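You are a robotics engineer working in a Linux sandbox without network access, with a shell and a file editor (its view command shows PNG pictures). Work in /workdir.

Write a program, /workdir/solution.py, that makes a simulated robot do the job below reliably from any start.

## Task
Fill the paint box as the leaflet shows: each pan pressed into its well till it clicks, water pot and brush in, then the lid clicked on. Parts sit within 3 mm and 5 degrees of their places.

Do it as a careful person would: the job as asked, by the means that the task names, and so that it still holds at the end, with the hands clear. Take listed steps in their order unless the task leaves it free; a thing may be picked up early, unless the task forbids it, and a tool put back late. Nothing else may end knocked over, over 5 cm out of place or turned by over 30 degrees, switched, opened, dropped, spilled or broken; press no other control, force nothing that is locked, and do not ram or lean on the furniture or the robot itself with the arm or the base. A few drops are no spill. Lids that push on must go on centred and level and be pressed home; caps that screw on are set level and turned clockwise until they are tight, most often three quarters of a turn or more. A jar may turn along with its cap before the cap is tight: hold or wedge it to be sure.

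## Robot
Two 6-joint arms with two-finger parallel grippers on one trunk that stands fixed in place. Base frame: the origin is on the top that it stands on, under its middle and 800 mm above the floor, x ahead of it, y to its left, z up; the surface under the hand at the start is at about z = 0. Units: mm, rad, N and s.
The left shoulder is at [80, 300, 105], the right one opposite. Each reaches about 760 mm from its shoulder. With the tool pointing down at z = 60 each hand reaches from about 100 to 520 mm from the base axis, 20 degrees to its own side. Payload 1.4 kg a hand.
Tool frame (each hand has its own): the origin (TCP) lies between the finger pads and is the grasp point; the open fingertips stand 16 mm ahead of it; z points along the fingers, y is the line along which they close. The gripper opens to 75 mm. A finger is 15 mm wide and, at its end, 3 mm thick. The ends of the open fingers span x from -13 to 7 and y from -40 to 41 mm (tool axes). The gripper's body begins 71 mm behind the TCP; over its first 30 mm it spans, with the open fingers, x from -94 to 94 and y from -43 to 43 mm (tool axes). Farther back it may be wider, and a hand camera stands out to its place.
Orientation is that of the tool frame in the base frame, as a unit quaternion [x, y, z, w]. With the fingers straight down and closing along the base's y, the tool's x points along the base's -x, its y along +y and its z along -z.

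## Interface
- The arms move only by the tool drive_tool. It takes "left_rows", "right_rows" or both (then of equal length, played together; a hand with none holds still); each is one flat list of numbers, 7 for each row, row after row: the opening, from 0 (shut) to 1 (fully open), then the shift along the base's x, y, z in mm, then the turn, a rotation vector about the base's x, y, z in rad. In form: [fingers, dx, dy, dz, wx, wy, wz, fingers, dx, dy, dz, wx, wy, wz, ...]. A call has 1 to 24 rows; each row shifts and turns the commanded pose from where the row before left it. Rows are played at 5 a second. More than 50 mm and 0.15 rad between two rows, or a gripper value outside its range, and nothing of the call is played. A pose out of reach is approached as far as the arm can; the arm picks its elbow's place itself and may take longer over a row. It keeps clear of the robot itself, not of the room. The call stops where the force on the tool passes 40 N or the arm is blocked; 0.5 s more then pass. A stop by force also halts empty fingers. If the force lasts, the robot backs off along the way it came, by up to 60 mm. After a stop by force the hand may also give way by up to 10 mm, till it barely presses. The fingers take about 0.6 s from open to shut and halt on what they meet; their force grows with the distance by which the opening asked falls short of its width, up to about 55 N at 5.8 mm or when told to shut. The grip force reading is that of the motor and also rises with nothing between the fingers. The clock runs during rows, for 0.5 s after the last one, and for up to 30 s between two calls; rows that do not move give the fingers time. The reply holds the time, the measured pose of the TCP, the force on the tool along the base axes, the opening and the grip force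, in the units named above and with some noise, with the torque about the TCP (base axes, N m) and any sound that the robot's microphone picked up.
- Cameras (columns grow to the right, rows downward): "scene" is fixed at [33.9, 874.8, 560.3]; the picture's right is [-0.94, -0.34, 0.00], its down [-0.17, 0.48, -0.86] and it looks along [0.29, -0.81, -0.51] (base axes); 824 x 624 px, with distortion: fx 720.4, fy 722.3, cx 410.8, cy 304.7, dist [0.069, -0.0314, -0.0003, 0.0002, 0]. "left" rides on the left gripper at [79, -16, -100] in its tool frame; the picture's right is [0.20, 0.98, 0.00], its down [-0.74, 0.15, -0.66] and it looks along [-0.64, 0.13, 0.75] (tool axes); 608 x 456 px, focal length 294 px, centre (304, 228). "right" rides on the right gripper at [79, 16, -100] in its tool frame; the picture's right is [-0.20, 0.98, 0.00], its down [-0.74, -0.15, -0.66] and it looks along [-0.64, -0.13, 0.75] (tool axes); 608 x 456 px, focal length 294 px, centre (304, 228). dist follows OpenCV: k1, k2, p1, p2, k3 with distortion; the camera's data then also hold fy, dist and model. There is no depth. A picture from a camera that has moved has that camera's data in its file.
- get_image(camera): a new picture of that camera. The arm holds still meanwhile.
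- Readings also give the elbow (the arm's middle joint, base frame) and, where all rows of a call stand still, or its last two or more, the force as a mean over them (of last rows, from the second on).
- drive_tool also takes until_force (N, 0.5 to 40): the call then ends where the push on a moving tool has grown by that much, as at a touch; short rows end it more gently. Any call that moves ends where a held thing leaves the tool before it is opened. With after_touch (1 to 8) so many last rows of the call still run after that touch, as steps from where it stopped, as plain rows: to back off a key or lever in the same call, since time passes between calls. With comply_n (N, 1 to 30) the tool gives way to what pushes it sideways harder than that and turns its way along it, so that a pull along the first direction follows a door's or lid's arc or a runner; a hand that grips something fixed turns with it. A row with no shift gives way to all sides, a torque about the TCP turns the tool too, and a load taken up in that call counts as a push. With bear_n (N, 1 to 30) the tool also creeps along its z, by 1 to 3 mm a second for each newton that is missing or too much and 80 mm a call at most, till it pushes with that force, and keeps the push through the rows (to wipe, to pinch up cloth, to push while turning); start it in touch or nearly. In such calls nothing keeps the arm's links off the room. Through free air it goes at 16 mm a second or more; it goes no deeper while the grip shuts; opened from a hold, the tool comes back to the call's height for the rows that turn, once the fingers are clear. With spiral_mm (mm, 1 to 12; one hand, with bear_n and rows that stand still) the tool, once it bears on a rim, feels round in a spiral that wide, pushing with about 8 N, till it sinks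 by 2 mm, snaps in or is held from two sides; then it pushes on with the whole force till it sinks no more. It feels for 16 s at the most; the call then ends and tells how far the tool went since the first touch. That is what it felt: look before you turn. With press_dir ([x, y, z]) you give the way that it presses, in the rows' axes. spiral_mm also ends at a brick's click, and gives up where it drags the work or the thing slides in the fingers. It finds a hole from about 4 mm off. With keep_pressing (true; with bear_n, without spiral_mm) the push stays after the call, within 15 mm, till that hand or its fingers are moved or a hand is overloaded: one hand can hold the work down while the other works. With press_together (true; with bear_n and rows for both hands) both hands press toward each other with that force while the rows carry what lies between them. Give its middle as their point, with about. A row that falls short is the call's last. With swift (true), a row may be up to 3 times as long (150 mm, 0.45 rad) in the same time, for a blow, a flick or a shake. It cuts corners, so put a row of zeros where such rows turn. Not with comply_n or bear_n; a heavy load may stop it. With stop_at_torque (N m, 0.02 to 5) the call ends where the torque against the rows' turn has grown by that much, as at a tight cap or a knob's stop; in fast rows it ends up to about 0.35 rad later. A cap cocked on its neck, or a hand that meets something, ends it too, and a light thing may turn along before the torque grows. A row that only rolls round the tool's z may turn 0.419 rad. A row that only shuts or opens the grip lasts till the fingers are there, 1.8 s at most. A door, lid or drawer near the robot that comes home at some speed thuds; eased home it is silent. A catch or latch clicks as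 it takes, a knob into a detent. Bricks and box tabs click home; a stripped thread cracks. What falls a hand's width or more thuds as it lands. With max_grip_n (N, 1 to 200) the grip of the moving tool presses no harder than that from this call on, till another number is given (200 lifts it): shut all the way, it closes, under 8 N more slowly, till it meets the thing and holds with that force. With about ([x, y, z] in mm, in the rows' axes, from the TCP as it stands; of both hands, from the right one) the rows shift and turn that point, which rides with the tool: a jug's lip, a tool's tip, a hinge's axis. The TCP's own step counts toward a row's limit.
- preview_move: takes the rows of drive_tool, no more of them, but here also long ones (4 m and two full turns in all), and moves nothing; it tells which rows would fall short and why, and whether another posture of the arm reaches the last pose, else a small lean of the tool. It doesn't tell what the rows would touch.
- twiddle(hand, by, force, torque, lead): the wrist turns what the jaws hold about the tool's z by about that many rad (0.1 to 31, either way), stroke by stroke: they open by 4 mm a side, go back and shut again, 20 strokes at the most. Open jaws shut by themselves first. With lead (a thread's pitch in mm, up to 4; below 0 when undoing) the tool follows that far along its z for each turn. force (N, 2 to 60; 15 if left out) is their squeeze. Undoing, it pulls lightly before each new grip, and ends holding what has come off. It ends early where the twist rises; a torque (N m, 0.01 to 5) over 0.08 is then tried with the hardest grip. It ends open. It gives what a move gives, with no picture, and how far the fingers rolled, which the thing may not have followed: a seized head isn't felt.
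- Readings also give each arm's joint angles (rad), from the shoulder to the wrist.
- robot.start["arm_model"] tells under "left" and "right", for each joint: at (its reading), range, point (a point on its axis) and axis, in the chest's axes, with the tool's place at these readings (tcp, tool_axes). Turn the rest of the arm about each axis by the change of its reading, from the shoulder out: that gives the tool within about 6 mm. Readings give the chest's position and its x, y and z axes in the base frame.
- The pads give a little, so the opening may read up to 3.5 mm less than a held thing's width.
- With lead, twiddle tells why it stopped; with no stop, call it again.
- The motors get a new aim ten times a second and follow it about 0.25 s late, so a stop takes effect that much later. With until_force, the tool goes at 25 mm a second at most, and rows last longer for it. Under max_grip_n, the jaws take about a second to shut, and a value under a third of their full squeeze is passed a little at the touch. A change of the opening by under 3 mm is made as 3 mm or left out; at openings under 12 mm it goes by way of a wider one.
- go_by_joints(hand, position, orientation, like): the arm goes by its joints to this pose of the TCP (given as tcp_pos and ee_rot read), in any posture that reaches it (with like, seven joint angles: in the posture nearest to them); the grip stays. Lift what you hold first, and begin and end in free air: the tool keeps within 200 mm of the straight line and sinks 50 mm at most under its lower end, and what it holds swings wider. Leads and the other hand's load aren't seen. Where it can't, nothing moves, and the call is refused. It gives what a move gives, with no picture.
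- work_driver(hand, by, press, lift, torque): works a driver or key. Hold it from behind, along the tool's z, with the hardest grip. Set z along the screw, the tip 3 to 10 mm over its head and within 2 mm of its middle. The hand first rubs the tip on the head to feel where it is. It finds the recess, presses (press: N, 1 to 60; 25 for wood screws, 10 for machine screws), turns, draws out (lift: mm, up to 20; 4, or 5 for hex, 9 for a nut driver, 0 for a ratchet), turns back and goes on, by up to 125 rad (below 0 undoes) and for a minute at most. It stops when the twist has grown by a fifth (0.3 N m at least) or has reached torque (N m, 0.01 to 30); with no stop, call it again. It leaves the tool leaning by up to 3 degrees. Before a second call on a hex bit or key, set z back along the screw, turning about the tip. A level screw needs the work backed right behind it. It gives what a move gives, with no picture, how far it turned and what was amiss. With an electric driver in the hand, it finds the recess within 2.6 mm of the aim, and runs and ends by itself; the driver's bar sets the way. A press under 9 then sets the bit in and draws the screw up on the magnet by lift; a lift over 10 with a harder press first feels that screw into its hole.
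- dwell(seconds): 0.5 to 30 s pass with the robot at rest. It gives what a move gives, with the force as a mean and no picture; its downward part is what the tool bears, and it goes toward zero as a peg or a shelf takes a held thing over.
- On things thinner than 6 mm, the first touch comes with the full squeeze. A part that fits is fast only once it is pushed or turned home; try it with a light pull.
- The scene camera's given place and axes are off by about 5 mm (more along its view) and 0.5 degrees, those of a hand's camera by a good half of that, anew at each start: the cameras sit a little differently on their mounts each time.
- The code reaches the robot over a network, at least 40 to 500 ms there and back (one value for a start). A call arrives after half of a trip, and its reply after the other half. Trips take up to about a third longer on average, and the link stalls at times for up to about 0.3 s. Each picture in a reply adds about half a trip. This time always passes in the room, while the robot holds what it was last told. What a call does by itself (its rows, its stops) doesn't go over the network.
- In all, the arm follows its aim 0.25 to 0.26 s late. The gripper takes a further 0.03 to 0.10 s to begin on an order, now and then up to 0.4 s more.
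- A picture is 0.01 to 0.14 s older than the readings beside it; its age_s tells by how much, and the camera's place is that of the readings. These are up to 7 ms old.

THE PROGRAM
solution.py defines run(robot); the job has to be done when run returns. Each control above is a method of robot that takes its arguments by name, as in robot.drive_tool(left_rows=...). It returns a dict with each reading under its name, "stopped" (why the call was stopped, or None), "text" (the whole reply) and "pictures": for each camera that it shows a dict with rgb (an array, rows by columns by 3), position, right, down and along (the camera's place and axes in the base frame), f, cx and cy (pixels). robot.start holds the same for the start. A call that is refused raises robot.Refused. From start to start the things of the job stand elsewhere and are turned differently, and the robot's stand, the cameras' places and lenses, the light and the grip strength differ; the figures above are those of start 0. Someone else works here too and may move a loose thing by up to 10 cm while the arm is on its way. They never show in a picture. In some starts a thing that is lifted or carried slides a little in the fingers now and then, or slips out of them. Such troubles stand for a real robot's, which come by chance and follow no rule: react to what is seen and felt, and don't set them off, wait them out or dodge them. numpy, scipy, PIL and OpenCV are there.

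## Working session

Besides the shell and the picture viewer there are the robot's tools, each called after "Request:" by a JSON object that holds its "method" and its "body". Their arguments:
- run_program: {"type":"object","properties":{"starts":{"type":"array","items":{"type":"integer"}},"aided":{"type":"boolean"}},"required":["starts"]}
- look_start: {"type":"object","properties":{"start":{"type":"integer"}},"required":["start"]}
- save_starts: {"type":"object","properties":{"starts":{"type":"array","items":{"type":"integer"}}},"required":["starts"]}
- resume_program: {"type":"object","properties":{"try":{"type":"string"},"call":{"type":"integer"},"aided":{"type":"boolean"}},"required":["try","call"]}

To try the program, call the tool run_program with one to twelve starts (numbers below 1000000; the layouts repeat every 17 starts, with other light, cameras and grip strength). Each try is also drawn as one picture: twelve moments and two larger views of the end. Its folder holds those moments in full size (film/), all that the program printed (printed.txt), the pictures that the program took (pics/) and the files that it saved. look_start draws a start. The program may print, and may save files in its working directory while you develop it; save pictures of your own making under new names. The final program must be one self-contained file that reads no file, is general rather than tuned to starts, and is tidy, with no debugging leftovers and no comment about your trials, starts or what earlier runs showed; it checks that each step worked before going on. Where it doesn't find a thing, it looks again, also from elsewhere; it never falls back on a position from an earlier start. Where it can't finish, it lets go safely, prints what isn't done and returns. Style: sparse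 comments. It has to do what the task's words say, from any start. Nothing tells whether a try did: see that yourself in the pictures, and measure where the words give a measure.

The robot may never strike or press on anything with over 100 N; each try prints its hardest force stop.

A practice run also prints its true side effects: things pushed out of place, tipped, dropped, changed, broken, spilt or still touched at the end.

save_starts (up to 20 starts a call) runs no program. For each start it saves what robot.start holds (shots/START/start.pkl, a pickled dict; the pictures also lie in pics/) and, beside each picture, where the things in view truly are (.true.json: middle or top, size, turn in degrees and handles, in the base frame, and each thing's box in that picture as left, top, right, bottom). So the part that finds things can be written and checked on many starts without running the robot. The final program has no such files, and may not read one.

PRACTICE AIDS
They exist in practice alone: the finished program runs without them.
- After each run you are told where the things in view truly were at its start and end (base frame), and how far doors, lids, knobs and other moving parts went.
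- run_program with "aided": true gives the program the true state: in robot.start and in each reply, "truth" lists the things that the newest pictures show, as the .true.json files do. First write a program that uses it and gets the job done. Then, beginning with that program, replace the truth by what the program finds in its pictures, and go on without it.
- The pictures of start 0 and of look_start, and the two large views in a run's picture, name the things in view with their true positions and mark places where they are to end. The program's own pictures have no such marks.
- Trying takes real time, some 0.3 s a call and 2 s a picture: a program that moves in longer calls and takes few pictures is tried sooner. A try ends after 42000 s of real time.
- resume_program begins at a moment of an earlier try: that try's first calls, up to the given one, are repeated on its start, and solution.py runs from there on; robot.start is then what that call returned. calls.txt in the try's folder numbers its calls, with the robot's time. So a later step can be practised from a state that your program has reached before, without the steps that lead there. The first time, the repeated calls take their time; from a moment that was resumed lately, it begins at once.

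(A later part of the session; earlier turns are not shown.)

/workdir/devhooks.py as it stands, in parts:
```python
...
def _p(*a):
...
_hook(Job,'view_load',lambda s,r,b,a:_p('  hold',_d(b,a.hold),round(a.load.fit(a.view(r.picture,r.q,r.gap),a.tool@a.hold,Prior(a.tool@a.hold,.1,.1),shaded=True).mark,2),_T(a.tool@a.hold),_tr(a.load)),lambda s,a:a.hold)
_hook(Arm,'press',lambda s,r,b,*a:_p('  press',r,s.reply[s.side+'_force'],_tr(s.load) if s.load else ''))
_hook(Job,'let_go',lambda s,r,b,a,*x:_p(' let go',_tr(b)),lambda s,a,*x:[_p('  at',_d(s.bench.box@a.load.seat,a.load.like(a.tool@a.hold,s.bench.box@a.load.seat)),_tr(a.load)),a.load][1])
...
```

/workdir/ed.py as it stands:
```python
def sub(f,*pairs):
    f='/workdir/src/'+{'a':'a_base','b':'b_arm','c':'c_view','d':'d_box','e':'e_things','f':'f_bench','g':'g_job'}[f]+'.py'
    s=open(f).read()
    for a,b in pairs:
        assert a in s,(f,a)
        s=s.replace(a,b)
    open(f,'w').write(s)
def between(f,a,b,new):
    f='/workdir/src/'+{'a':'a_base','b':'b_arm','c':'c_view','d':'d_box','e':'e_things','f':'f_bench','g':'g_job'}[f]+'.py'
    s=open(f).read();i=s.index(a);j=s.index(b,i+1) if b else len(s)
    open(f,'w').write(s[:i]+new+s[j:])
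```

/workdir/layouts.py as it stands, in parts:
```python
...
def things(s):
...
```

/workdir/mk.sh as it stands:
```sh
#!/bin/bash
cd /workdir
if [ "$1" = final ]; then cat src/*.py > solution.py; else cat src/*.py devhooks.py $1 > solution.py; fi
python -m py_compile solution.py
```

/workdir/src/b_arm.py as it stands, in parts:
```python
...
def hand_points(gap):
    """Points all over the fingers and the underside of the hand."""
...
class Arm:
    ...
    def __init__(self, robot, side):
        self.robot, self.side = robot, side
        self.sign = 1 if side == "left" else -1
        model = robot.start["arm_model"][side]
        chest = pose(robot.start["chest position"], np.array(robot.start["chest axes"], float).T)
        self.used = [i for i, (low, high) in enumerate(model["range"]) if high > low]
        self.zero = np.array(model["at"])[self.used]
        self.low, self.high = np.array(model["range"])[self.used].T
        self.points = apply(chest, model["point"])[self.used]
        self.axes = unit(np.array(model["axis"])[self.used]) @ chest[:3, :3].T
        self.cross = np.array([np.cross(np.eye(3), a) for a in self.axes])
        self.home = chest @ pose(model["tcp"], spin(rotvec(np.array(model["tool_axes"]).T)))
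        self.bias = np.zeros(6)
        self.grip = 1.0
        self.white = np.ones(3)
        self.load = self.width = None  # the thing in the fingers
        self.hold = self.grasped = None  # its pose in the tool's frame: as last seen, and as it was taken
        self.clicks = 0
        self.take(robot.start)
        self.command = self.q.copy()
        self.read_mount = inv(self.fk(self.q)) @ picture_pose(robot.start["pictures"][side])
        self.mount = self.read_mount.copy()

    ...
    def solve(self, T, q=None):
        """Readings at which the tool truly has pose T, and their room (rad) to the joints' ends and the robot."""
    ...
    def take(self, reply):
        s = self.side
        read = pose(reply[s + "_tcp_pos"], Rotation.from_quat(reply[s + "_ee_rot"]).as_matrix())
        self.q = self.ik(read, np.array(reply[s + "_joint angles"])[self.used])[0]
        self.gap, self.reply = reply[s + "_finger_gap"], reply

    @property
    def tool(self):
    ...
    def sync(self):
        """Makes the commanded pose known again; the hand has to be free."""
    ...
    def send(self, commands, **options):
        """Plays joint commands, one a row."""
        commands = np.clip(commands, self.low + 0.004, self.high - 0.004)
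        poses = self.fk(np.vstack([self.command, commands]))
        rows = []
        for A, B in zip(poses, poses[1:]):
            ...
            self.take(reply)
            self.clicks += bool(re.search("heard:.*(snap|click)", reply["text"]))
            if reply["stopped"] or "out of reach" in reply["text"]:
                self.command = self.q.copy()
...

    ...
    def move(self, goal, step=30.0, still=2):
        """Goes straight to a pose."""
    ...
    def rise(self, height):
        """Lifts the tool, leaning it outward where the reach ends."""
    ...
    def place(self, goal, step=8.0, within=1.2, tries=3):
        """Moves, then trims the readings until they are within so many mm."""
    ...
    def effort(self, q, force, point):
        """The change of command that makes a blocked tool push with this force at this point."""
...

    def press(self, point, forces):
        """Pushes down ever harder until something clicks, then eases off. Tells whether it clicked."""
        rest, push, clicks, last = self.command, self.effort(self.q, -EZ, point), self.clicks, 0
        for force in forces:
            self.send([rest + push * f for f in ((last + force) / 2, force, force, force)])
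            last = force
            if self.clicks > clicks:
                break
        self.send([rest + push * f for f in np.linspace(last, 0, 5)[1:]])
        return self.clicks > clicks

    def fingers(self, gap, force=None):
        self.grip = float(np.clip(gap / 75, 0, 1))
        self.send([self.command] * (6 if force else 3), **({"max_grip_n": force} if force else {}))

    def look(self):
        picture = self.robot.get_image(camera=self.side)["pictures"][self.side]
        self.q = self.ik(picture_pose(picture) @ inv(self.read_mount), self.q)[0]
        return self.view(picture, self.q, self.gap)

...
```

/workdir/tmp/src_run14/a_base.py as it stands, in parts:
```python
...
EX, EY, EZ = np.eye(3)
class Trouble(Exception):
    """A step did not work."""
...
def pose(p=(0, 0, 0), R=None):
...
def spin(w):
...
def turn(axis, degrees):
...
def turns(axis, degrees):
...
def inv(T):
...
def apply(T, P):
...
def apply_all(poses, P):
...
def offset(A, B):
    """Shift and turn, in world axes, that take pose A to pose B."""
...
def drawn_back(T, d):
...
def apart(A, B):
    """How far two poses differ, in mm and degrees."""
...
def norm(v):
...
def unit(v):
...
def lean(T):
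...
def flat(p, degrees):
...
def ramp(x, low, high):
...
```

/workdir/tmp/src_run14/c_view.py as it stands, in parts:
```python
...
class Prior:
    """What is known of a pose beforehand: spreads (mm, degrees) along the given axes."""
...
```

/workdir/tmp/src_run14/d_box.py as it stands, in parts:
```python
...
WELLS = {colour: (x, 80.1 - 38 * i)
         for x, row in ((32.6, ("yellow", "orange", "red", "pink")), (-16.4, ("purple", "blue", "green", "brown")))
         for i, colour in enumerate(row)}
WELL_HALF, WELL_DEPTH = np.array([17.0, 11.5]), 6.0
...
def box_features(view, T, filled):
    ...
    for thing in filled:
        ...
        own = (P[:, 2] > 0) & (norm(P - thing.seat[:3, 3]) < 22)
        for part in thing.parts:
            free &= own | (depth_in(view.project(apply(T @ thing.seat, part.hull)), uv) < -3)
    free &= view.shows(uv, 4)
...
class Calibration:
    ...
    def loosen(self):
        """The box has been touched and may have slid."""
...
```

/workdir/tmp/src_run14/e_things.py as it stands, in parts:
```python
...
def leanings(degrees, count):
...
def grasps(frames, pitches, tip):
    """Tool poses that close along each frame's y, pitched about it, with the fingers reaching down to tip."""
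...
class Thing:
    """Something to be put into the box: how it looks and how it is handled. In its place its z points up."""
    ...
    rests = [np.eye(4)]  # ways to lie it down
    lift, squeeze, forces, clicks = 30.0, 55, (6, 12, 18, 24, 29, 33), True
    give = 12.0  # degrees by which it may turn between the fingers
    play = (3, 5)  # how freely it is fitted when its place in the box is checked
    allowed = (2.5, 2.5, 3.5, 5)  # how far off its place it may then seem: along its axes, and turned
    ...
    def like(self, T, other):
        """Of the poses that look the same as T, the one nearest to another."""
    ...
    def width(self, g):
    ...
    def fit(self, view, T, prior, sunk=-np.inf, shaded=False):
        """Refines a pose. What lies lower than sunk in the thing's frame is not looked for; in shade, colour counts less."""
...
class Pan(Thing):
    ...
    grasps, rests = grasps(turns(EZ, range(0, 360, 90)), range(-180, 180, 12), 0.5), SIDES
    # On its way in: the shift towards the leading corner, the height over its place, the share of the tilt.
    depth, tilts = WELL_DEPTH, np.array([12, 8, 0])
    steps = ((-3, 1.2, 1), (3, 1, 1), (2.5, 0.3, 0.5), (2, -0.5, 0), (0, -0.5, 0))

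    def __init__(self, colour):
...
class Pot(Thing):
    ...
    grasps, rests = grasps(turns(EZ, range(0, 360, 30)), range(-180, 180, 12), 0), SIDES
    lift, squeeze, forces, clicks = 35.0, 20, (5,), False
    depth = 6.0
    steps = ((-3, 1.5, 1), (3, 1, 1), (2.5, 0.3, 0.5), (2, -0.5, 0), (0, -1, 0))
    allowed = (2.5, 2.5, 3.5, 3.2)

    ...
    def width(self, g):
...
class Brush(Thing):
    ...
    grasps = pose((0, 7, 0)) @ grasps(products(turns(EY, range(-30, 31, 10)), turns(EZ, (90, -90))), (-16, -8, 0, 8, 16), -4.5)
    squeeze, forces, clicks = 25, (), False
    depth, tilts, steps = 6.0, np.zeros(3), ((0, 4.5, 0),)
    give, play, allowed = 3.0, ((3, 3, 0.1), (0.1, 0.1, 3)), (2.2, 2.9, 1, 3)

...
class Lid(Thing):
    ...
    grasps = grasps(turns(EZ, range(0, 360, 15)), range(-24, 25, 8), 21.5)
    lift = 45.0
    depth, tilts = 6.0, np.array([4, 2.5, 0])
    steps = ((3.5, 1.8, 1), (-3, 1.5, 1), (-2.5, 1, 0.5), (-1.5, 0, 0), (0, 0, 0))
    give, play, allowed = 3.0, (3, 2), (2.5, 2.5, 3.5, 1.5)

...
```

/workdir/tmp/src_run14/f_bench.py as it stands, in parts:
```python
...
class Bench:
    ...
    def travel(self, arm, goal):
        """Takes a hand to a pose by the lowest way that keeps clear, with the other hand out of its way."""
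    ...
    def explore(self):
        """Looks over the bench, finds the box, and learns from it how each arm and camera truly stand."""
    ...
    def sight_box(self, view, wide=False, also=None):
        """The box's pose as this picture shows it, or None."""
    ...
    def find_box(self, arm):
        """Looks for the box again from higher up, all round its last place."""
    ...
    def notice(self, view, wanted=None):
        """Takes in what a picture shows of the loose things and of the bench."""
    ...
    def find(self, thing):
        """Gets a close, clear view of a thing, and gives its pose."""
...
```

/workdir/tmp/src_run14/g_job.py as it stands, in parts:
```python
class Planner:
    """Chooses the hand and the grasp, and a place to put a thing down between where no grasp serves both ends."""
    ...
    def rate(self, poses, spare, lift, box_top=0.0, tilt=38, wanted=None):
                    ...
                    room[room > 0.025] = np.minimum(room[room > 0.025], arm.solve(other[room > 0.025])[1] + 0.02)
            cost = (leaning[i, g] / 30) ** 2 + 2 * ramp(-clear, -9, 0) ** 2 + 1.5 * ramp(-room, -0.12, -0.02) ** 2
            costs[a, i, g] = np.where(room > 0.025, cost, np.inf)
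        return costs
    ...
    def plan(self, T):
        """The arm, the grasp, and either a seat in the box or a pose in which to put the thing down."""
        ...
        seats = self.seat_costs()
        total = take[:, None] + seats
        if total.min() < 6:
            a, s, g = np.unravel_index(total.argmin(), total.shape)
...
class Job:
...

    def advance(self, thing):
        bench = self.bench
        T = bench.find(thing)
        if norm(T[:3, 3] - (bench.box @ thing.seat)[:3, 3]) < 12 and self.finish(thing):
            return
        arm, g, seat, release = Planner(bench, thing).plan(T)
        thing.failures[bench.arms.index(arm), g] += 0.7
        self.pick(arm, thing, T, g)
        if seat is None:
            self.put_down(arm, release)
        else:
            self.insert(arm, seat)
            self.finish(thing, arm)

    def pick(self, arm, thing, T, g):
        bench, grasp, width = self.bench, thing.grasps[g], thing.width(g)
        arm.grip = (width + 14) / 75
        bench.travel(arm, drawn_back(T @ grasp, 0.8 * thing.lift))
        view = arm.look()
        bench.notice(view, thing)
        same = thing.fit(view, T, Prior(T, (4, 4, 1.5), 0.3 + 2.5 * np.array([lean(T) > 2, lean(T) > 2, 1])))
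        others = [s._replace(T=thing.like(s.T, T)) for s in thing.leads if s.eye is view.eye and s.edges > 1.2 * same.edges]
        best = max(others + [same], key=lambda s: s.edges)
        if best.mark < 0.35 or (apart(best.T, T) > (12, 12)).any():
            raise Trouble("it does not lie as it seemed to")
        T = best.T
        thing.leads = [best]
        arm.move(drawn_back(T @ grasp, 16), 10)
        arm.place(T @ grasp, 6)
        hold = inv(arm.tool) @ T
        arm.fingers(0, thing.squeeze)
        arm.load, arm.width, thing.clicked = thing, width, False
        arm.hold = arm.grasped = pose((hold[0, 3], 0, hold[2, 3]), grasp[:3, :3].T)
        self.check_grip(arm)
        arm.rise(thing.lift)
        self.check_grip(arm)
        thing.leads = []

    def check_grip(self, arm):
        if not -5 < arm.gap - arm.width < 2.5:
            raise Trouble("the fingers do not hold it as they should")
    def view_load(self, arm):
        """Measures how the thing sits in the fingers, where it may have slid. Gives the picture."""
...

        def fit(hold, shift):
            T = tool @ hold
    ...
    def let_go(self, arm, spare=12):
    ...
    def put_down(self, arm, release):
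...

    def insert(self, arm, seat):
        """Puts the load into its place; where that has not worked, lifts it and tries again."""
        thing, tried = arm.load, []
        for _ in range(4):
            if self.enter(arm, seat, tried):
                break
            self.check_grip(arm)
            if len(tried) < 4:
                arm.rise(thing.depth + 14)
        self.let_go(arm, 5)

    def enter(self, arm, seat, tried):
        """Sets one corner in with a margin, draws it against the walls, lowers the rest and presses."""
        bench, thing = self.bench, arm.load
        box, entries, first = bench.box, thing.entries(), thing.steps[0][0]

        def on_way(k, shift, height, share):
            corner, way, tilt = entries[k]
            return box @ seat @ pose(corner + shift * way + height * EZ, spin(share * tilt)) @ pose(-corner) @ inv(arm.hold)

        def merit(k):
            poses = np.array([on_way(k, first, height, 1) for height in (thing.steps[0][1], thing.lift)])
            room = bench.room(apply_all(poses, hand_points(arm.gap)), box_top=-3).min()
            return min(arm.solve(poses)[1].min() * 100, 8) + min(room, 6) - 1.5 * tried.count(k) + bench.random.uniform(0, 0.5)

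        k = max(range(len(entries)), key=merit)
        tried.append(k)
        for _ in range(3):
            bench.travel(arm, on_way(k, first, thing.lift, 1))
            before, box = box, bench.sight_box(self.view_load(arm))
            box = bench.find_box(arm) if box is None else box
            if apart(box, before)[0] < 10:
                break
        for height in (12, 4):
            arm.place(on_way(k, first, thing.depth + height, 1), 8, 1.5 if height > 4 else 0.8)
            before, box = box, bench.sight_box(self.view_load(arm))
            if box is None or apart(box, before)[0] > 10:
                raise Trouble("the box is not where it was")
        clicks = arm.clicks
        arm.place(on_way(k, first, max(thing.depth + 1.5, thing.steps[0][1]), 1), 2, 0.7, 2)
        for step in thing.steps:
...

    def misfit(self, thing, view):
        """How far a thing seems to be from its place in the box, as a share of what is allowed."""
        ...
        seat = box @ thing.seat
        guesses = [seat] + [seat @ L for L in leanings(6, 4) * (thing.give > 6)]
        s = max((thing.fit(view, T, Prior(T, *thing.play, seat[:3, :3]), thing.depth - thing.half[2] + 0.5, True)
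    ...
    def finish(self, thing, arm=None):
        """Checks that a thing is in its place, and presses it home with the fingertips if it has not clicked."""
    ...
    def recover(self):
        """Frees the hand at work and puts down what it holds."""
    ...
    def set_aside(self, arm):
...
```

View /workdir/tmp/a.png

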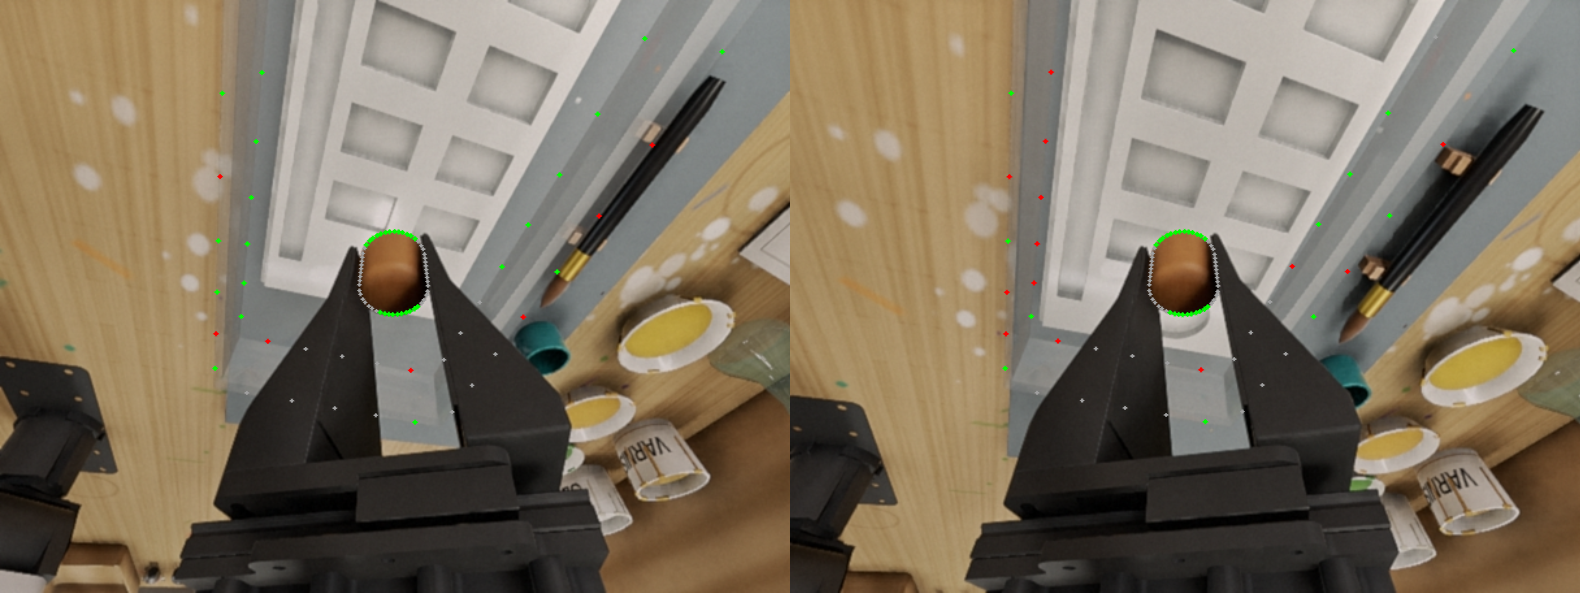

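```bash
cd /workdir && cat runs/01[345]*/trace.txt | grep -o "\['heard[^]]*\]" | sort | uniq -c; python - <<'E'
from ed import *
sub('b',('''        self.clicks = 0
''','''        self.touched = None  # the thing that any click heard belongs to
        self.slack = 0.0  # degrees by which the load's pitch in the fingers may be off
'''),
('''        self.gap, self.reply = reply[s + "_finger_gap"], reply
''','''        self.gap, self.force = reply[s + "_finger_gap"], norm(reply[s + "_force"])
        self.listen(reply)

    def listen(self, reply):
        for sound in re.findall("snap|click|pop", "".join(re.findall("heard:.*", reply["text"]))) if self.touched else ():
            self.touched.clicked = sound != "pop"
'''),
('''            self.clicks += bool(re.search("heard:.*(snap|click)", reply["text"]))
''',''),
('''        picture = self.robot.get_image(camera=self.side)["pictures"][self.side]
''','''        reply = self.robot.get_image(camera=self.side)
        self.listen(reply)
        picture = reply["pictures"][self.side]
'''))
between('b','    def press(','    def fingers(','''    def press(self, point, forces):
        """Pushes down ever harder until the thing it touches clicks, then eases off."""
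        rest, push, last = self.command, self.effort(self.q, -EZ, point), 0
        for force in forces:
            if self.touched.clicked or self.force > 31:
                break
            try:
                self.send([rest + push * f for f in ((last + force) / 2, force, force, force)])
            except Trouble:
                return
            last = force
        self.send([rest + push * f for f in np.linspace(last, 0, 5)[1:]])

''')
sub('e',('''    lift, squeeze, forces, clicks = 30.0, 55, (6, 12, 18, 24, 29, 33), True
    give = 12.0  # degrees by which it may turn between the fingers
''','''    lift, squeeze, clicks = 30.0, 55, True
    gives = (0, -8, 8, -18, 18)  # degrees by which it may have turned between the fingers
    faint = -np.inf  # in the fingers, what lies lower than this is hard to make out
    # The way in: the leading corner's shift outward, its height over its place, the share of the tilt,
    # the force outward and the force down, and the rows that it takes to get there.
    depth = WELL_DEPTH
    steps = ((-4, 7.5, 1, 0, 0, 0), (-4, 1.5, 1, 0, 1.5, 5), (-3, 1.5, 1, 2.5, 0, 2), (0.5, 1.5, 1, 2.5, 0, 8),
             (0.5, 1, 1, 2.5, 2.5, 2), (0.5, 0, 0, 2.5, 3, 12), (0, 0, 0, 0, 4, 3), (0, 0, 0, 0, 0, 2))
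    stir = 32.0  # degrees by which the outward force swings, so that friction on one wall cannot hold the corner
'''),
('''    # On its way in: the shift towards the leading corner, the height over its place, the share of the tilt.
    depth, tilts = WELL_DEPTH, np.array([12, 8, 0])
    steps = ((-3, 1.2, 1), (3, 1, 1), (2.5, 0.3, 0.5), (2, -0.5, 0), (0, -0.5, 0))
''','''    tilts = np.array([11.5, 7.6, 0])
'''),
('''    lift, squeeze, forces, clicks = 35.0, 20, (5,), False
    depth = 6.0
    steps = ((-3, 1.5, 1), (3, 1, 1), (2.5, 0.3, 0.5), (2, -0.5, 0), (0, -1, 0))
''','''    lift, squeeze, clicks, stir = 35.0, 20, False, 0.0
'''),
('''    squeeze, forces, clicks = 25, (), False
    depth, tilts, steps = 6.0, np.zeros(3), ((0, 4.5, 0),)
    give, play, allowed = 3.0,''','''    squeeze, clicks = 25, False
    tilts, steps = np.zeros(3), ((0, 7, 0, 0, 0, 0), (0, 4.5, 0, 0, 0, 2))
    gives, play, allowed = (0, -3, 3),'''),
('''    lift = 45.0
    depth, tilts = 6.0, np.array([4, 2.5, 0])
    steps = ((3.5, 1.8, 1), (-3, 1.5, 1), (-2.5, 1, 0.5), (-1.5, 0, 0), (0, 0, 0))
    give, play, allowed = 3.0,''','''    lift, faint = 45.0, 17.55
    tilts, steps = np.array([3.5, 2.1, 0]), np.array(Thing.steps) * [-1, 1, 1, -1, 1, 1]
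    gives, play, allowed = (0,),'''))
sub('g',('''            cost = (leaning[i, g] / 30) ** 2 + 2 * ramp(-clear, -9, 0) ** 2 + 1.5 * ramp(-room, -0.12, -0.02) ** 2
''','''            reach = norm(tools[i, g, :2, 3] - arm.points[0, :2])
            cost = ((leaning[i, g] / 30) ** 2 + 2 * ramp(-clear, -9, 0) ** 2 + 1.5 * ramp(-room, -0.12, -0.02) ** 2
                    + 6 * ramp(reach, 400, 490))
'''),
('''        total = take[:, None] + seats
        if total.min() < 6:''','''        total = take[:, None] + seats + 8 * (lean(T) > 6)  # picked up askew, it sits in the fingers as one cannot quite tell
        if total.min() < 3.5:'''))
between('g','    def advance(','    def check_grip(','''    def advance(self, thing):
        bench = self.bench
        T = bench.find(thing)
        if norm(T[:3, 3] - (bench.box @ thing.seat)[:3, 3]) < 12 and self.finish(thing):
            return
        for _ in range(3):
            arm, g, seat, release = Planner(bench, thing).plan(T)
            thing.failures[bench.arms.index(arm), g] += 0.7
            before, T = T, self.approach(arm, thing, T, g)
            if (apart(before, T) < 12).all():
                break
        else:
            raise Trouble("it does not lie as it seemed to")
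        self.pick(arm, thing, T, g)
        if seat is None:
            self.put_down(arm, release)
        else:
            self.insert(arm, seat)
            self.finish(thing, arm)

    def approach(self, arm, thing, T, g):
        """Goes to just short of a grasp, and gives the thing's pose as seen from there."""
        arm.grip = (thing.width(g) + 14) / 75
        self.bench.travel(arm, drawn_back(T @ thing.grasps[g], 0.8 * thing.lift))
        view = arm.look()
        self.bench.notice(view, thing)
        same = thing.fit(view, T, Prior(T, (4, 4, 1.5), 0.3 + 2.5 * np.array([lean(T) > 2, lean(T) > 2, 1])))
        others = [s._replace(T=thing.like(s.T, T)) for s in thing.leads if s.eye is view.eye and s.edges > 1.2 * same.edges]
        best = max(others + [same], key=lambda s: s.edges)
        if best.mark < 0.35:
            raise Trouble("it is not where it was")
        thing.leads = [best]
        return best.T

    def pick(self, arm, thing, T, g):
        grasp = thing.grasps[g]
        arm.move(drawn_back(T @ grasp, 16), 10)
        arm.place(T @ grasp, 6)
        hold = inv(arm.tool) @ T
        arm.fingers(0, thing.squeeze)
        arm.load = arm.touched = thing
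        arm.width, arm.slack, thing.clicked = thing.width(g), 0.4 if lean(T) < 2 else 2.0, False
        arm.hold = arm.grasped = pose((hold[0, 3], 0, hold[2, 3]), grasp[:3, :3].T)
        self.check_grip(arm)
        arm.rise(thing.lift)
        self.check_grip(arm)
        thing.leads = []

''')
between('g','        def fit(hold, shift):','        for part in thing.parts:\n            view.hide','''        def fit(hold, shift=(1.5, 0.6, 1.2), pitch=arm.slack, sunk=thing.faint):
            T = tool @ hold
            return thing.fit(view, T, Prior(T, shift, (0.7, pitch, 1.5), tool[:3, :3]), sunk, True)

        best = fit(arm.grasped)
        slides = itertools.product((-5, 0, 5), (0, 4, 8), thing.gives) if best.mark < 0.75 else ()
        slid = max((fit(pose((x, 0, 12 + z)) @ turn(EY, pitch) @ pose((0, 0, -12)) @ arm.grasped, (3, 0.6, 2.5), 0.4 + 0.2 * abs(pitch))
                    for x, z, pitch in slides), key=lambda s: s.edges, default=best)
        if slid.edges > 1.25 * best.edges and slid.mark > best.mark + 0.12:
            best, arm.grasped = slid, inv(tool) @ slid.T
        if best.mark < 0.3:
            raise Trouble("it cannot be made out in the fingers")
        best = fit(arm.grasped, sunk=-np.inf)
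        arm.hold = inv(tool) @ best.T
''')
between('g','    def insert(','    def misfit(','''    def insert(self, arm, seat):
        """Puts the load into its place; where that has not worked, lifts it and tries again."""
        thing, tried = arm.load, []
        while not self.enter(arm, seat, tried):
            if len(tried) == 3:
                raise Trouble("it does not go in")
            arm.rise(thing.depth + 14)
        if thing.clicks:
            arm.press((arm.tool @ arm.hold)[:3, 3], FORCES[:3])
        self.let_go(arm, 5)

    def enter(self, arm, seat, tried):
        """Sets one corner in with a margin, draws it against the walls and lowers the rest. Tells whether it sank."""
        bench, thing = self.bench, arm.load
        box, entries, steps = bench.box, thing.entries(), np.array(thing.steps, float)

        def on_way(k, shift, height, share):
            corner, way, tilt = entries[k]
            return box @ seat @ pose(corner + shift * way + height * EZ, spin(share * tilt)) @ pose(-corner) @ inv(arm.hold)

        def merit(k):
            poses = np.array([on_way(k, steps[0, 0], height, 1) for height in (steps[1, 1], thing.lift)])
            room = bench.room(apply_all(poses, hand_points(arm.gap)), box_top=-3).min()
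            return min(arm.solve(poses)[1].min() * 100, 8) + min(room, 6) - 1.5 * tried.count(k) + bench.random.uniform(0, 0.5)

        k = max(range(len(entries)), key=merit)
        tried.append(k)
        for _ in range(3):
            bench.travel(arm, on_way(k, steps[0, 0], thing.lift, 1))
            before, box = box, bench.sight_box(self.view_load(arm))
            box = bench.find_box(arm) if box is None else box
            if apart(box, before)[0] < 10:
                break
        arm.place(on_way(k, steps[0, 0], thing.depth + 6, 1), 8, 1.5, 2)
        before, box = box, bench.sight_box(self.view_load(arm))
        if box is None or apart(box, before)[0] > 8:
            raise Trouble("the box is not where it was")
        arm.place(on_way(k, *steps[0, :3]), 2, 1.2 if len(steps) > 2 else 0.7)
        rows = np.vstack([np.linspace(a, b, int(b[5]) + 1)[1:] for a, b in zip(steps, steps[1:])])
        corner, way, _ = entries[k]
        swings = apply_all(box @ seat @ turns(EZ, thing.stir * (-1) ** (np.arange(len(rows)) // 2)), [0 * way, unit(way)])
        arm.glide([on_way(k, *row[:3]) for row in rows], (swings[:, 1] - swings[:, 0]) * rows[:, 3:4] - EZ * rows[:, 4:5],
                  apply(box @ seat, corner * np.c_[rows[:, [2, 2]], np.ones(len(rows))]))
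        bench.calibration.loosen()
        self.check_grip(arm)
        miss = offset(on_way(k, *steps[-1, :3]), arm.tool)
        return thing.clicked or miss[2] < 3.2 and norm(miss[:2]) < 8

''')
sub('g',("class Planner:","FORCES = (8, 14, 20, 25, 29, 33)\n\n\nclass Planner:"),("leanings(6, 4) * (thing.give > 6)","leanings(6, 4) * (len(thing.gives) > 3)"))
s=open('devhooks.py').read()
s=s.replace("s.reply[s.side+'_force'],","round(s.force),").replace("_p('  press',r,","_p('  press',s.touched.clicked,")
open('devhooks.py','w').write(s)
E
cat > exp9.py <<'E'

CUT=400
def _tt(name):return [t for n,t in _R[0].truth.items() if n.startswith(name)][0]
def trial(job,arm,thing,seat,name,rng,label):
    bench=job.bench
    f,stir,d0={'E':(2.5,32,1.5),'F':(3.2,32,1.5),'G':(2.5,32,0),'H':(2.5,0,1.5)}[name]
    S=np.array(type(thing).steps,float);S[:,3]*=f/2.5;S[1,4]=d0;thing.steps=S;thing.stir=stir*(not isinstance(thing,Pot))
    key={'water pot':'little','lid':'paint box lid'}.get(thing.name,thing.name.split()[0]);mid=[];err=rng.normal(0,1.1,3);b0=_tt('porc')
    send,glide=arm.send,arm.glide
    def split(c,**o):
        for part in(c[:5],c[5:15],c[15:]):send(part,**o);t=_tt(key);mid.append((t['centre'],t['tilt'],t['foot_top_z'][0]))
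    def glide2(poses,F,P):
        arm.send=split
        try:glide(pose(err)@np.array(poses),F,P)
        finally:arm.send=send
    arm.glide=glide2;tried=[int(rng.integers(4))]*2
    try:ok=job.enter(arm,seat,tried)
    finally:arm.glide=glide
    way=(bench.box@seat)[:3,:3]@thing.entries()[tried[-1]][1]
    t,b1=_tt(key),_tt('porc');B=flat((*b1['centre'][:2],28),b1['yaw']+90);want=apply(B,seat[:3,3])
    rel=lambda c:np.round(np.array(c)-want).astype(int).tolist()
    _p('TRIAL',thing.name.split()[-1],name,arm.side,label,'w',round(arm.width),'way',np.round(way,1)[:2],'err',err,'sunk',rel(mid[0][0]),*mid[0][1:],'mid',rel(mid[1][0]),*mid[1][1:],'end',rel(t['centre']),t['tilt'],t['foot_top_z'][0],ok,'box',np.subtract(b1['centre'],b0['centre'])[:2],b1['yaw']-b0['yaw'],'click',thing.clicked)
    if thing.clicked:return 'clicked'
    arm.rise(20)
def _run(robot):
    job=Job(robot);bench=job.bench;bench.explore();rng=np.random.default_rng(int(abs(bench.box[1,3])*100))
    for thing,N,w in((bench.things[4],16,32),(bench.things[5],12,22),(bench.things[8],4,0),(bench.things[10],8,0)):
        if w:thing.failures+=2.5*(abs(np.array([thing.width(g) for g in range(len(thing.grasps))])-w)>4)
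        try:
            for _ in range(4):
                try:
                    T=bench.find(thing);arm,g,seat,release=Planner(bench,thing).plan(T);thing.failures[bench.arms.index(arm),g]+=.7
                    T=job.approach(arm,thing,T,g);job.pick(arm,thing,T,g)
                    if seat is not None:break
                    job.put_down(arm,release)
                except Trouble as e:job.recover()
            if arm.load is None:continue
            o=rng.integers(4)
            for i in range(N):
                s,label=seat,''
                if isinstance(thing,Pan):
                    label=rng.choice([w for w in WELLS if norm(apply(bench.box,(*WELLS[w],0))[:2]-arm.points[0,:2])<440]);s=pose(np.r_[WELLS[label],2],seat[:3,:3])
                try:
                    if trial(job,arm,thing,s,'EFGH'[(i+o)%4],rng,label):
                        job.let_go(arm,5);return
                except Trouble as e:
                    _p('TRIAL trouble',e)
                    with contextlib.suppress(Trouble):arm.rise(25)
                    arm.sync()
            if N!=8:job.set_aside(arm)
        except Trouble as e:_p('gave up',e)
E
./mk.sh exp9.py
```

```text
      4 ['heard: pop']
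     50 ['heard: snap']
```

Request:
{"method": "run_program", "body": {"starts": [5,15,0,12,8], "aided": true}}

```text
start 5: the program ran to its end; ended at 1122 s after 559 calls; force stops 0; side effects: colour lid is still touched; picture: runs/016_start5/film.png
truly, at the start (base frame, mm): little water pot middle [290.0, 53.0, 23.0], turned -115.0 degrees; short mop brush middle [410.0, -150.0, 23.0], turned 58.0 degrees; yellow paint pan middle [468.0, 235.0, 8.0], turned -176.0 degrees; orange paint pan middle [262.0, -12.0, 17.0], turned 61.0 degrees; red paint pan middle [395.0, 129.0, 17.0], turned 55.0 degrees; pink paint pan middle [345.0, 3.0, 17.0], turned -90.0 degrees; purple paint pan middle [223.0, 96.0, 17.0], turned 6.0 degrees; blue paint pan middle [402.0, 214.0, 8.0], turned -173.0 degrees; green paint pan middle [353.0, 237.0, 8.0], turned -105.0 degrees; brown paint pan middle [473.0, 131.0, 14.0], turned 91.0 degrees; paint box lid middle [363.0, -349.0, 37.0], turned -170.0 degrees; hair dryer switch middle [518.0, 412.0, 51.0], turned to -12.0 degrees (shut -12.0, open 12.0); dish of linseed oil middle [540.0, -230.0, 11.0], turned 90.0 degrees; paint box board middle [335.0, -150.0, 11.0], turned -90.0 degrees; paint dish middle [550.0, -350.0, 11.0], turned 90.0 degrees; hair dryer middle [533.0, 368.0, 36.0], turned -90.0 degrees
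truly, at the end (base frame, mm): little water pot middle [306.0, 75.0, 23.0], turned 129.0 degrees; short mop brush middle [410.0, -150.0, 23.0], turned 62.0 degrees; yellow paint pan middle [468.0, 235.0, 8.0], turned -176.0 degrees; orange paint pan middle [262.0, -12.0, 17.0], turned 61.0 degrees; red paint pan middle [395.0, 129.0, 17.0], turned 55.0 degrees; pink paint pan middle [345.0, 3.0, 17.0], turned -90.0 degrees; purple paint pan middle [231.0, 92.0, 17.0], turned -1.0 degrees; blue paint pan middle [233.0, 29.0, 17.0], turned 179.0 degrees; green paint pan middle [353.0, 237.0, 8.0], turned -105.0 degrees; brown paint pan middle [473.0, 131.0, 14.0], turned 90.0 degrees; paint box lid middle [282.0, -150.0, 69.0], turned 89.0 degrees; porcelain paint box middle [285.0, -148.0, 19.0], turned -91.0 degrees; paint box board middle [335.0, -150.0, 11.0], turned -90.0 degrees; hair dryer switch middle [518.0, 412.0, 51.0], turned to -12.0 degrees (shut -12.0, open 12.0); staple gun lever middle [275.0, 677.0, 137.0], turned to -0.0 degrees (shut 0.0, open 22.0); dish of linseed oil middle [540.0, -230.0, 11.0], turned 90.0 degrees
truly, parts that move: hair dryer switch turns from -12 (shut) to 12 (open) degrees: -12 at the start, -12 to -12 on the way, -12 at the end; staple gun lever turns from 0 (shut) to 22 (open) degrees: -0 at the start, -0 to -0 on the way, -0 at the end

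start 15: the program ran to its end; ended at 1287 s after 563 calls; force stops 0; side effects: colour lid is still touched; picture: runs/016_start15/film.png
truly, at the start (base frame, mm): little water pot middle [291.0, 188.0, 23.0], turned 74.0 degrees; short mop brush middle [410.0, -50.0, 23.0], turned 63.0 degrees; yellow paint pan middle [365.0, 311.0, 8.0], turned 22.0 degrees; orange paint pan middle [191.0, 125.0, 8.0], turned 180.0 degrees; red paint pan middle [371.0, 236.0, 17.0], turned -179.0 degrees; pink paint pan middle [407.0, 174.0, 17.0], turned 180.0 degrees; purple paint pan middle [295.0, 245.0, 17.0], turned -107.0 degrees; blue paint pan middle [472.0, 146.0, 14.0], turned 87.0 degrees; green paint pan middle [475.0, 266.0, 11.0], turned 40.0 degrees; brown paint pan middle [420.0, 103.0, 17.0], turned -90.0 degrees; paint box lid middle [371.0, -327.0, 37.0], turned -31.0 degrees; paint dish middle [550.0, -250.0, 11.0], turned 90.0 degrees; paint dish middle [560.0, -345.0, 11.0], turned 90.0 degrees; paint dish middle [550.0, -440.0, 11.0], turned 90.0 degrees; dish of linseed oil middle [540.0, -130.0, 11.0], turned 90.0 degrees; paint box leaflet middle [617.0, 149.0, 133.0], turned -88.0 degrees
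truly, at the end (base frame, mm): little water pot middle [279.0, 97.0, 23.0], turned 77.0 degrees; short mop brush middle [410.0, -50.0, 23.0], turned 59.0 degrees; yellow paint pan middle [365.0, 311.0, 8.0], turned 22.0 degrees; orange paint pan middle [191.0, 125.0, 8.0], turned 180.0 degrees; red paint pan middle [371.0, 236.0, 17.0], turned -179.0 degrees; pink paint pan middle [407.0, 174.0, 17.0], turned 180.0 degrees; purple paint pan middle [334.0, 118.0, 17.0], turned 179.0 degrees; blue paint pan middle [229.0, 87.0, 17.0], turned 0.0 degrees; green paint pan middle [475.0, 266.0, 11.0], turned 40.0 degrees; brown paint pan middle [420.0, 103.0, 17.0], turned -90.0 degrees; paint box lid middle [286.0, -47.0, 67.0], turned 91.0 degrees; porcelain paint box middle [284.0, -47.0, 19.0], turned -90.0 degrees; paint box board middle [335.0, -50.0, 11.0], turned -90.0 degrees; hair dryer switch middle [518.0, 512.0, 51.0], turned to -12.0 degrees (shut -12.0, open 12.0); dish of linseed oil middle [540.0, -130.0, 11.0], turned 90.0 degrees; hair dryer middle [533.0, 468.0, 36.0], turned -90.0 degrees
truly, parts that move: hair dryer switch turns from -12 (shut) to 12 (open) degrees: -12 at the start, -12 to -12 on the way, -12 at the end; sharpener button slides from 0 (shut) to 4 (open) mm: -0 at the start, -0 to -0 on the way, -0 at the end; staple gun lever turns from 0 (shut) to 22 (open) degrees: -0 at the start, -0 to -0 on the way, -0 at the end

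start 0: the program ran to its end; ended at 1102 s after 560 calls; force stops 0; side effects: colour lid is still touched; picture: runs/016_start0/film.png
truly, at the start (base frame, mm): little water pot middle [197.0, 218.0, 20.0], turned 26.0 degrees; short mop brush middle [410.0, 50.0, 23.0], turned 59.0 degrees; yellow paint pan middle [345.0, 315.0, 17.0], turned -90.0 degrees; orange paint pan middle [193.0, 331.0, 12.0], turned -170.0 degrees; red paint pan middle [355.0, 240.0, 17.0], turned -50.0 degrees; pink paint pan middle [421.0, 363.0, 13.0], turned 10.0 degrees; purple paint pan middle [246.0, 293.0, 17.0], turned -54.0 degrees; blue paint pan middle [420.0, 315.0, 17.0], turned -90.0 degrees; green paint pan middle [474.0, 266.0, 14.0], turned -123.0 degrees; brown paint pan middle [477.0, 329.0, 12.0], turned -179.0 degrees; paint box lid middle [348.0, -177.0, 37.0], turned -5.0 degrees; paint dish middle [550.0, -340.0, 11.0], turned 90.0 degrees; paint dish middle [560.0, -245.0, 11.0], turned 90.0 degrees; paint box leaflet middle [633.0, 256.0, 133.0], turned -90.0 degrees; blunt pencil middle [364.0, -490.0, 3.0], turned 95.0 degrees; paint dish middle [550.0, -150.0, 11.0], turned 90.0 degrees
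truly, at the end (base frame, mm): little water pot middle [415.0, 191.0, 23.0], turned 143.0 degrees; short mop brush middle [410.0, 50.0, 23.0], turned 60.0 degrees; yellow paint pan middle [345.0, 315.0, 17.0], turned -90.0 degrees; orange paint pan middle [193.0, 331.0, 12.0], turned -170.0 degrees; red paint pan middle [308.0, 191.0, 17.0], turned -50.0 degrees; pink paint pan middle [421.0, 364.0, 13.0], turned 10.0 degrees; purple paint pan middle [391.0, -71.0, 17.0], turned 59.0 degrees; blue paint pan middle [277.0, 232.0, 17.0], turned 179.0 degrees; green paint pan middle [474.0, 266.0, 14.0], turned -123.0 degrees; brown paint pan middle [478.0, 329.0, 12.0], turned -179.0 degrees; paint box lid middle [284.0, 49.0, 66.0], turned -90.0 degrees; porcelain paint box middle [286.0, 52.0, 19.0], turned -90.0 degrees; paint box board middle [335.0, 51.0, 11.0], turned -90.0 degrees; dish of linseed oil middle [540.0, -30.0, 11.0], turned 90.0 degrees; hair dryer switch middle [518.0, 612.0, 51.0], turned to -12.0 degrees (shut -12.0, open 12.0); paint dish middle [550.0, -150.0, 11.0], turned 90.0 degrees
truly, parts that move: hair dryer switch turns from -12 (shut) to 12 (open) degrees: -12 at the start, -12 to -12 on the way, -12 at the end; sharpener button slides from 0 (shut) to 4 (open) mm: -0 at the start, -0 to -0 on the way, -0 at the end

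start 12: the program ran to its end; ended at 1094 s after 563 calls; force stops 0; side effects: colour lid is still touched; picture: runs/016_start12/film.png
truly, at the start (base frame, mm): little water pot middle [233.0, 93.0, 23.0], turned -149.0 degrees; short mop brush middle [410.0, -50.0, 23.0], turned 62.0 degrees; yellow paint pan middle [362.0, 231.0, 17.0], turned -73.0 degrees; orange paint pan middle [197.0, 249.0, 14.0], turned 79.0 degrees; red paint pan middle [490.0, 231.0, 11.0], turned 168.0 degrees; pink paint pan middle [345.0, 103.0, 17.0], turned -90.0 degrees; purple paint pan middle [261.0, 222.0, 17.0], turned 141.0 degrees; blue paint pan middle [363.0, 154.0, 17.0], turned 100.0 degrees; green paint pan middle [431.0, 145.0, 17.0], turned -110.0 degrees; brown paint pan middle [420.0, 103.0, 17.0], turned -90.0 degrees; paint box lid middle [374.0, -329.0, 37.0], turned -73.0 degrees; paint dish middle [550.0, -250.0, 11.0], turned 90.0 degrees; paint dish middle [560.0, -345.0, 11.0], turned 90.0 degrees; paint dish middle [550.0, -440.0, 11.0], turned 90.0 degrees; dish of linseed oil middle [540.0, -130.0, 11.0], turned 90.0 degrees; paint box leaflet middle [605.0, 140.0, 133.0], turned -90.0 degrees
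truly, at the end (base frame, mm): little water pot middle [230.0, 93.0, 23.0], turned -159.0 degrees; short mop brush middle [410.0, -50.0, 23.0], turned 63.0 degrees; yellow paint pan middle [362.0, 231.0, 17.0], turned -73.0 degrees; orange paint pan middle [197.0, 249.0, 14.0], turned 79.0 degrees; red paint pan middle [490.0, 231.0, 11.0], turned 168.0 degrees; pink paint pan middle [345.0, 103.0, 17.0], turned -90.0 degrees; purple paint pan middle [233.0, 175.0, 17.0], turned 90.0 degrees; blue paint pan middle [281.0, 84.0, 17.0], turned 0.0 degrees; green paint pan middle [431.0, 145.0, 17.0], turned -110.0 degrees; brown paint pan middle [420.0, 103.0, 17.0], turned -90.0 degrees; paint box lid middle [286.0, -50.0, 64.0], turned 90.0 degrees; porcelain paint box middle [287.0, -48.0, 19.0], turned -90.0 degrees; paint box board middle [335.0, -49.0, 11.0], turned -90.0 degrees; hair dryer switch middle [518.0, 512.0, 51.0], turned to -12.0 degrees (shut -12.0, open 12.0); dish of linseed oil middle [540.0, -130.0, 11.0], turned 90.0 degrees; hair dryer middle [533.0, 468.0, 36.0], turned -90.0 degrees
truly, parts that move: hair dryer switch turns from -12 (shut) to 12 (open) degrees: -12 at the start, -12 to -12 on the way, -12 at the end; sharpener button slides from 0 (shut) to 4 (open) mm: -0 at the start, -0 to -0 on the way, -0 at the end; staple gun lever turns from 0 (shut) to 22 (open) degrees: -0 at the start, -0 to -0 on the way, -0 at the end

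start 8: the program ran to its end; ended at 1191 s after 553 calls; force stops 0; side effects: colour lid is still touched; picture: runs/016_start8/film.png
truly, at the start (base frame, mm): little water pot middle [222.0, 41.0, 23.0], turned -40.0 degrees; short mop brush middle [410.0, -150.0, 23.0], turned 56.0 degrees; yellow paint pan middle [480.0, 99.0, 8.0], turned 0.0 degrees; orange paint pan middle [198.0, 123.0, 15.0], turned -113.0 degrees; red paint pan middle [333.0, 230.0, 8.0], turned 84.0 degrees; pink paint pan middle [339.0, 143.0, 17.0], turned -21.0 degrees; purple paint pan middle [291.0, 141.0, 17.0], turned 85.0 degrees; blue paint pan middle [422.0, 198.0, 8.0], turned -134.0 degrees; green paint pan middle [406.0, 131.0, 17.0], turned -89.0 degrees; brown paint pan middle [394.0, 80.0, 17.0], turned 52.0 degrees; paint box lid middle [324.0, -400.0, 37.0], turned 171.0 degrees; dish of linseed oil middle [540.0, -230.0, 11.0], turned 90.0 degrees; paint box board middle [335.0, -150.0, 11.0], turned -90.0 degrees; paint dish middle [550.0, -350.0, 11.0], turned 90.0 degrees; hair dryer middle [533.0, 368.0, 36.0], turned -90.0 degrees; porcelain paint box middle [285.0, -150.0, 19.0], turned -90.0 degrees
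truly, at the end (base frame, mm): little water pot middle [229.0, 57.0, 23.0], turned -39.0 degrees; short mop brush middle [410.0, -150.0, 23.0], turned 57.0 degrees; yellow paint pan middle [480.0, 99.0, 8.0], turned 0.0 degrees; orange paint pan middle [198.0, 123.0, 15.0], turned -113.0 degrees; red paint pan middle [333.0, 230.0, 8.0], turned 84.0 degrees; pink paint pan middle [339.0, 143.0, 17.0], turned -21.0 degrees; purple paint pan middle [306.0, 37.0, 17.0], turned 90.0 degrees; blue paint pan middle [258.0, 0.0, 17.0], turned -91.0 degrees; green paint pan middle [406.0, 131.0, 17.0], turned -89.0 degrees; brown paint pan middle [394.0, 80.0, 17.0], turned 52.0 degrees; paint box lid middle [282.0, -152.0, 66.0], turned 89.0 degrees; porcelain paint box middle [286.0, -148.0, 19.0], turned -91.0 degrees; paint box board middle [335.0, -150.0, 11.0], turned -90.0 degrees; hair dryer switch middle [518.0, 412.0, 51.0], turned to -12.0 degrees (shut -12.0, open 12.0); dish of linseed oil middle [540.0, -230.0, 11.0], turned 90.0 degrees; hair dryer middle [533.0, 368.0, 36.0], turned -90.0 degrees
truly, parts that move: hair dryer switch turns from -12 (shut) to 12 (open) degrees: -12 at the start, -12 to -12 on the way, -12 at the end; staple gun lever turns from 0 (shut) to 22 (open) degrees: -0 at the start, -0 to -0 on the way, -0 at the end
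```

```bash
cd /workdir; cat > t34.py <<'E'
import re,glob,sys,collections
C=collections.defaultdict(lambda:[0,0,0,0]);drag=collections.defaultdict(list)
for f in sorted(glob.glob(f'runs/{sys.argv[1]}_*/trace.txt')):
    for l in open(f):
        if 'TRIAL' not in l:continue
        short=f.split('_start')[1][:-10]+' '+re.sub(r'\s+',' ',l).replace('. ',' ').replace('.]',']').replace('.0 ',' ').replace(', ',',').replace('[ ','[').replace('TRIAL ','').replace(' click False','')
        m=re.search(r'TRIAL (\w+) (\w) (\w+) .*w (\d+) .*end \[(.*?)\] (\d+) ([\d.]+) (\w+) box \[(.*?)\] (\S+)',l)
        if not m:print(short);continue
        kind,v,side,w,e,tilt,foot,ok,b,by=m.groups();e=eval(e);z=e[2]-(10 if kind=='lid' else 0)
        good=float(foot)<=25 and int(tilt)<=(1 if kind=='lid' else 4) and z<=3 and max(map(abs,e[:2]))<=1
        k=(kind+w*(kind=='pan'),v);C[k][0]+=1;C[k][1]+=good;C[k][2]+=good and ok=='False';C[k][3]+=(not good) and ok=='True'
        d=max(abs(float(x)) for x in b.split());drag[k].append(d)
        if not good or ok=='False' or d>2:print('ok ' if good else 'BAD',short)
for k in sorted(C):print(k,C[k],'drag',max(drag[k]),round(sum(drag[k])/len(drag[k]),1))
E
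python t34.py 016
```

```text
BAD 0 [275 546s] pan E left red w 22 way [-1 -1] err [-0 2.5 1 ] sunk [1,5,7] 14 24 mid [0,4,6] 14 24 end [-1,5,6] 0 28 False box [0 0] 0 
ok  0 [424 839s] pot G left w 36 way [-0.9 -0.5] err [1.1 -0.7 1.6] sunk [1,0,4] 19 20 mid [-3,-2,4] 19 19 end [-1,-1,0] 3 22 False box [0 0] 0 
ok  0 [436 862s] pot H left w 36 way [-0.5 0.9] err [0.8 3.4 -0.2] sunk [-2,3,4] 17 19 mid [-2,3,4] 17 19 end [-1,1,0] 3 22 False box [0 0] 0 
ok  0 [448 885s] pot E left w 36 way [0.2 1 ] err [-1.2 -0.7 0.6] sunk [-1,0,4] 15 22 mid [0,3,4] 15 22 end [-1,1,0] 2 22 False box [0 0] 0 
BAD 12 [154 311s] pan G left blue w 32 way [-1 1] err [1.9 2.5 -0.3] sunk [7,1,6] 13 25 mid [4,1,6] 14 24 end [4,0,6] 0 28 False box [0 0] 0 
BAD 15 [91 234s] pan G left blue w 32 way [-1 -1] err [-0.8 -0.6 1.9] sunk [3,3,9] 12 28 mid [-7,-3,9] 11 28 end [-7,-1,6] 3 27 True box [0 0] 0 
ok  15 [430 990s] pot F right w 36 way [-0.2 -1 ] err [-1.1 1.2 0.1] sunk [1,0,4] 15 20 mid [-1,-3,4] 15 20 end [0,0,0] 0 22 False box [0 0] 0 
BAD 15 [440 1013s] pot G right w 36 way [-0.5 0.9] err [-0.9 -2.1 -2.9] sunk [-1,0,4] 16 21 mid [-1,0,4] 16 21 end [0,-3,6] 2 27 False box [0 0] 0 
BAD 15 [550 1260s] lid F right w 24 way [1 -1] err [1.3 -0.4 -0.3] sunk [9,-6,18] 4 22 mid [5,-4,16] 5 20 end [1,0,14] 2 24 True box [-1 1] 0 
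BAD 5 [422 860s] pot G right w 36 way [-1 0.3] err [-1.7 -0.7 2.2] sunk [-5,-3,6] 16 23 mid [-12,0,10] 16 26 end [-8,-1,6] 1 27 False box [0 0] 0 
BAD 8 [198 435s] pan E left purple w 32 way [-1 1] err [1 -0.1 1.7] sunk [4,2,7] 13 25 mid [0,2,5] 13 24 end [1,1,4] 1 25 True box [0 0] 0 
ok  8 [270 592s] pan F right yellow w 22 way [1 -1] err [0.1 0 -0.2] sunk [-3,2,6] 15 24 mid [1,-2,6] 15 23 end [0,-1,2] 1 23 False box [0 0] 0 
BAD 8 [324 704s] pan G right brown w 22 way [1 1] err [1.5 -0.3 -1.5] sunk [-1,-1,6] 14 24 mid [2,1,4] 14 22 end [2,0,1] 0 23 True box [0 1] 0 
ok  8 [431 940s] pot E right w 36 way [0.5 -0.9] err [0.5 -0.1 -1 ] sunk [2,-2,4] 16 19 mid [3,-3,4] 17 19 end [1,-1,0] 1 22 False box [0 0] 0 
('lid', 'E') [10, 10, 0, 0] drag 1.0 0.3
('lid', 'F') [10, 9, 0, 1] drag 1.0 0.5
('lid', 'G') [10, 10, 0, 0] drag 1.0 0.1
('lid', 'H') [10, 10, 0, 0] drag 1.0 0.3
('pan22', 'E') [15, 14, 0, 0] drag 1.0 0.1
('pan22', 'F') [15, 15, 1, 0] drag 1.0 0.6
('pan22', 'G') [15, 14, 0, 1] drag 1.0 0.1
('pan22', 'H') [15, 15, 0, 0] drag 1.0 0.1
('pan32', 'E') [20, 19, 0, 1] drag 1.0 0.1
('pan32', 'F') [20, 20, 0, 0] drag 1.0 0.3
('pan32', 'G') [20, 18, 0, 1] drag 1.0 0.1
('pan32', 'H') [20, 20, 0, 0] drag 1.0 0.2
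('pot', 'E') [5, 5, 2, 0] drag 0.0 0.0
('pot', 'F') [5, 5, 1, 0] drag 1.0 0.4
('pot', 'G') [5, 3, 1, 0] drag 0.0 0.0
('pot', 'H') [5, 5, 1, 0] drag 0.0 0.0
```

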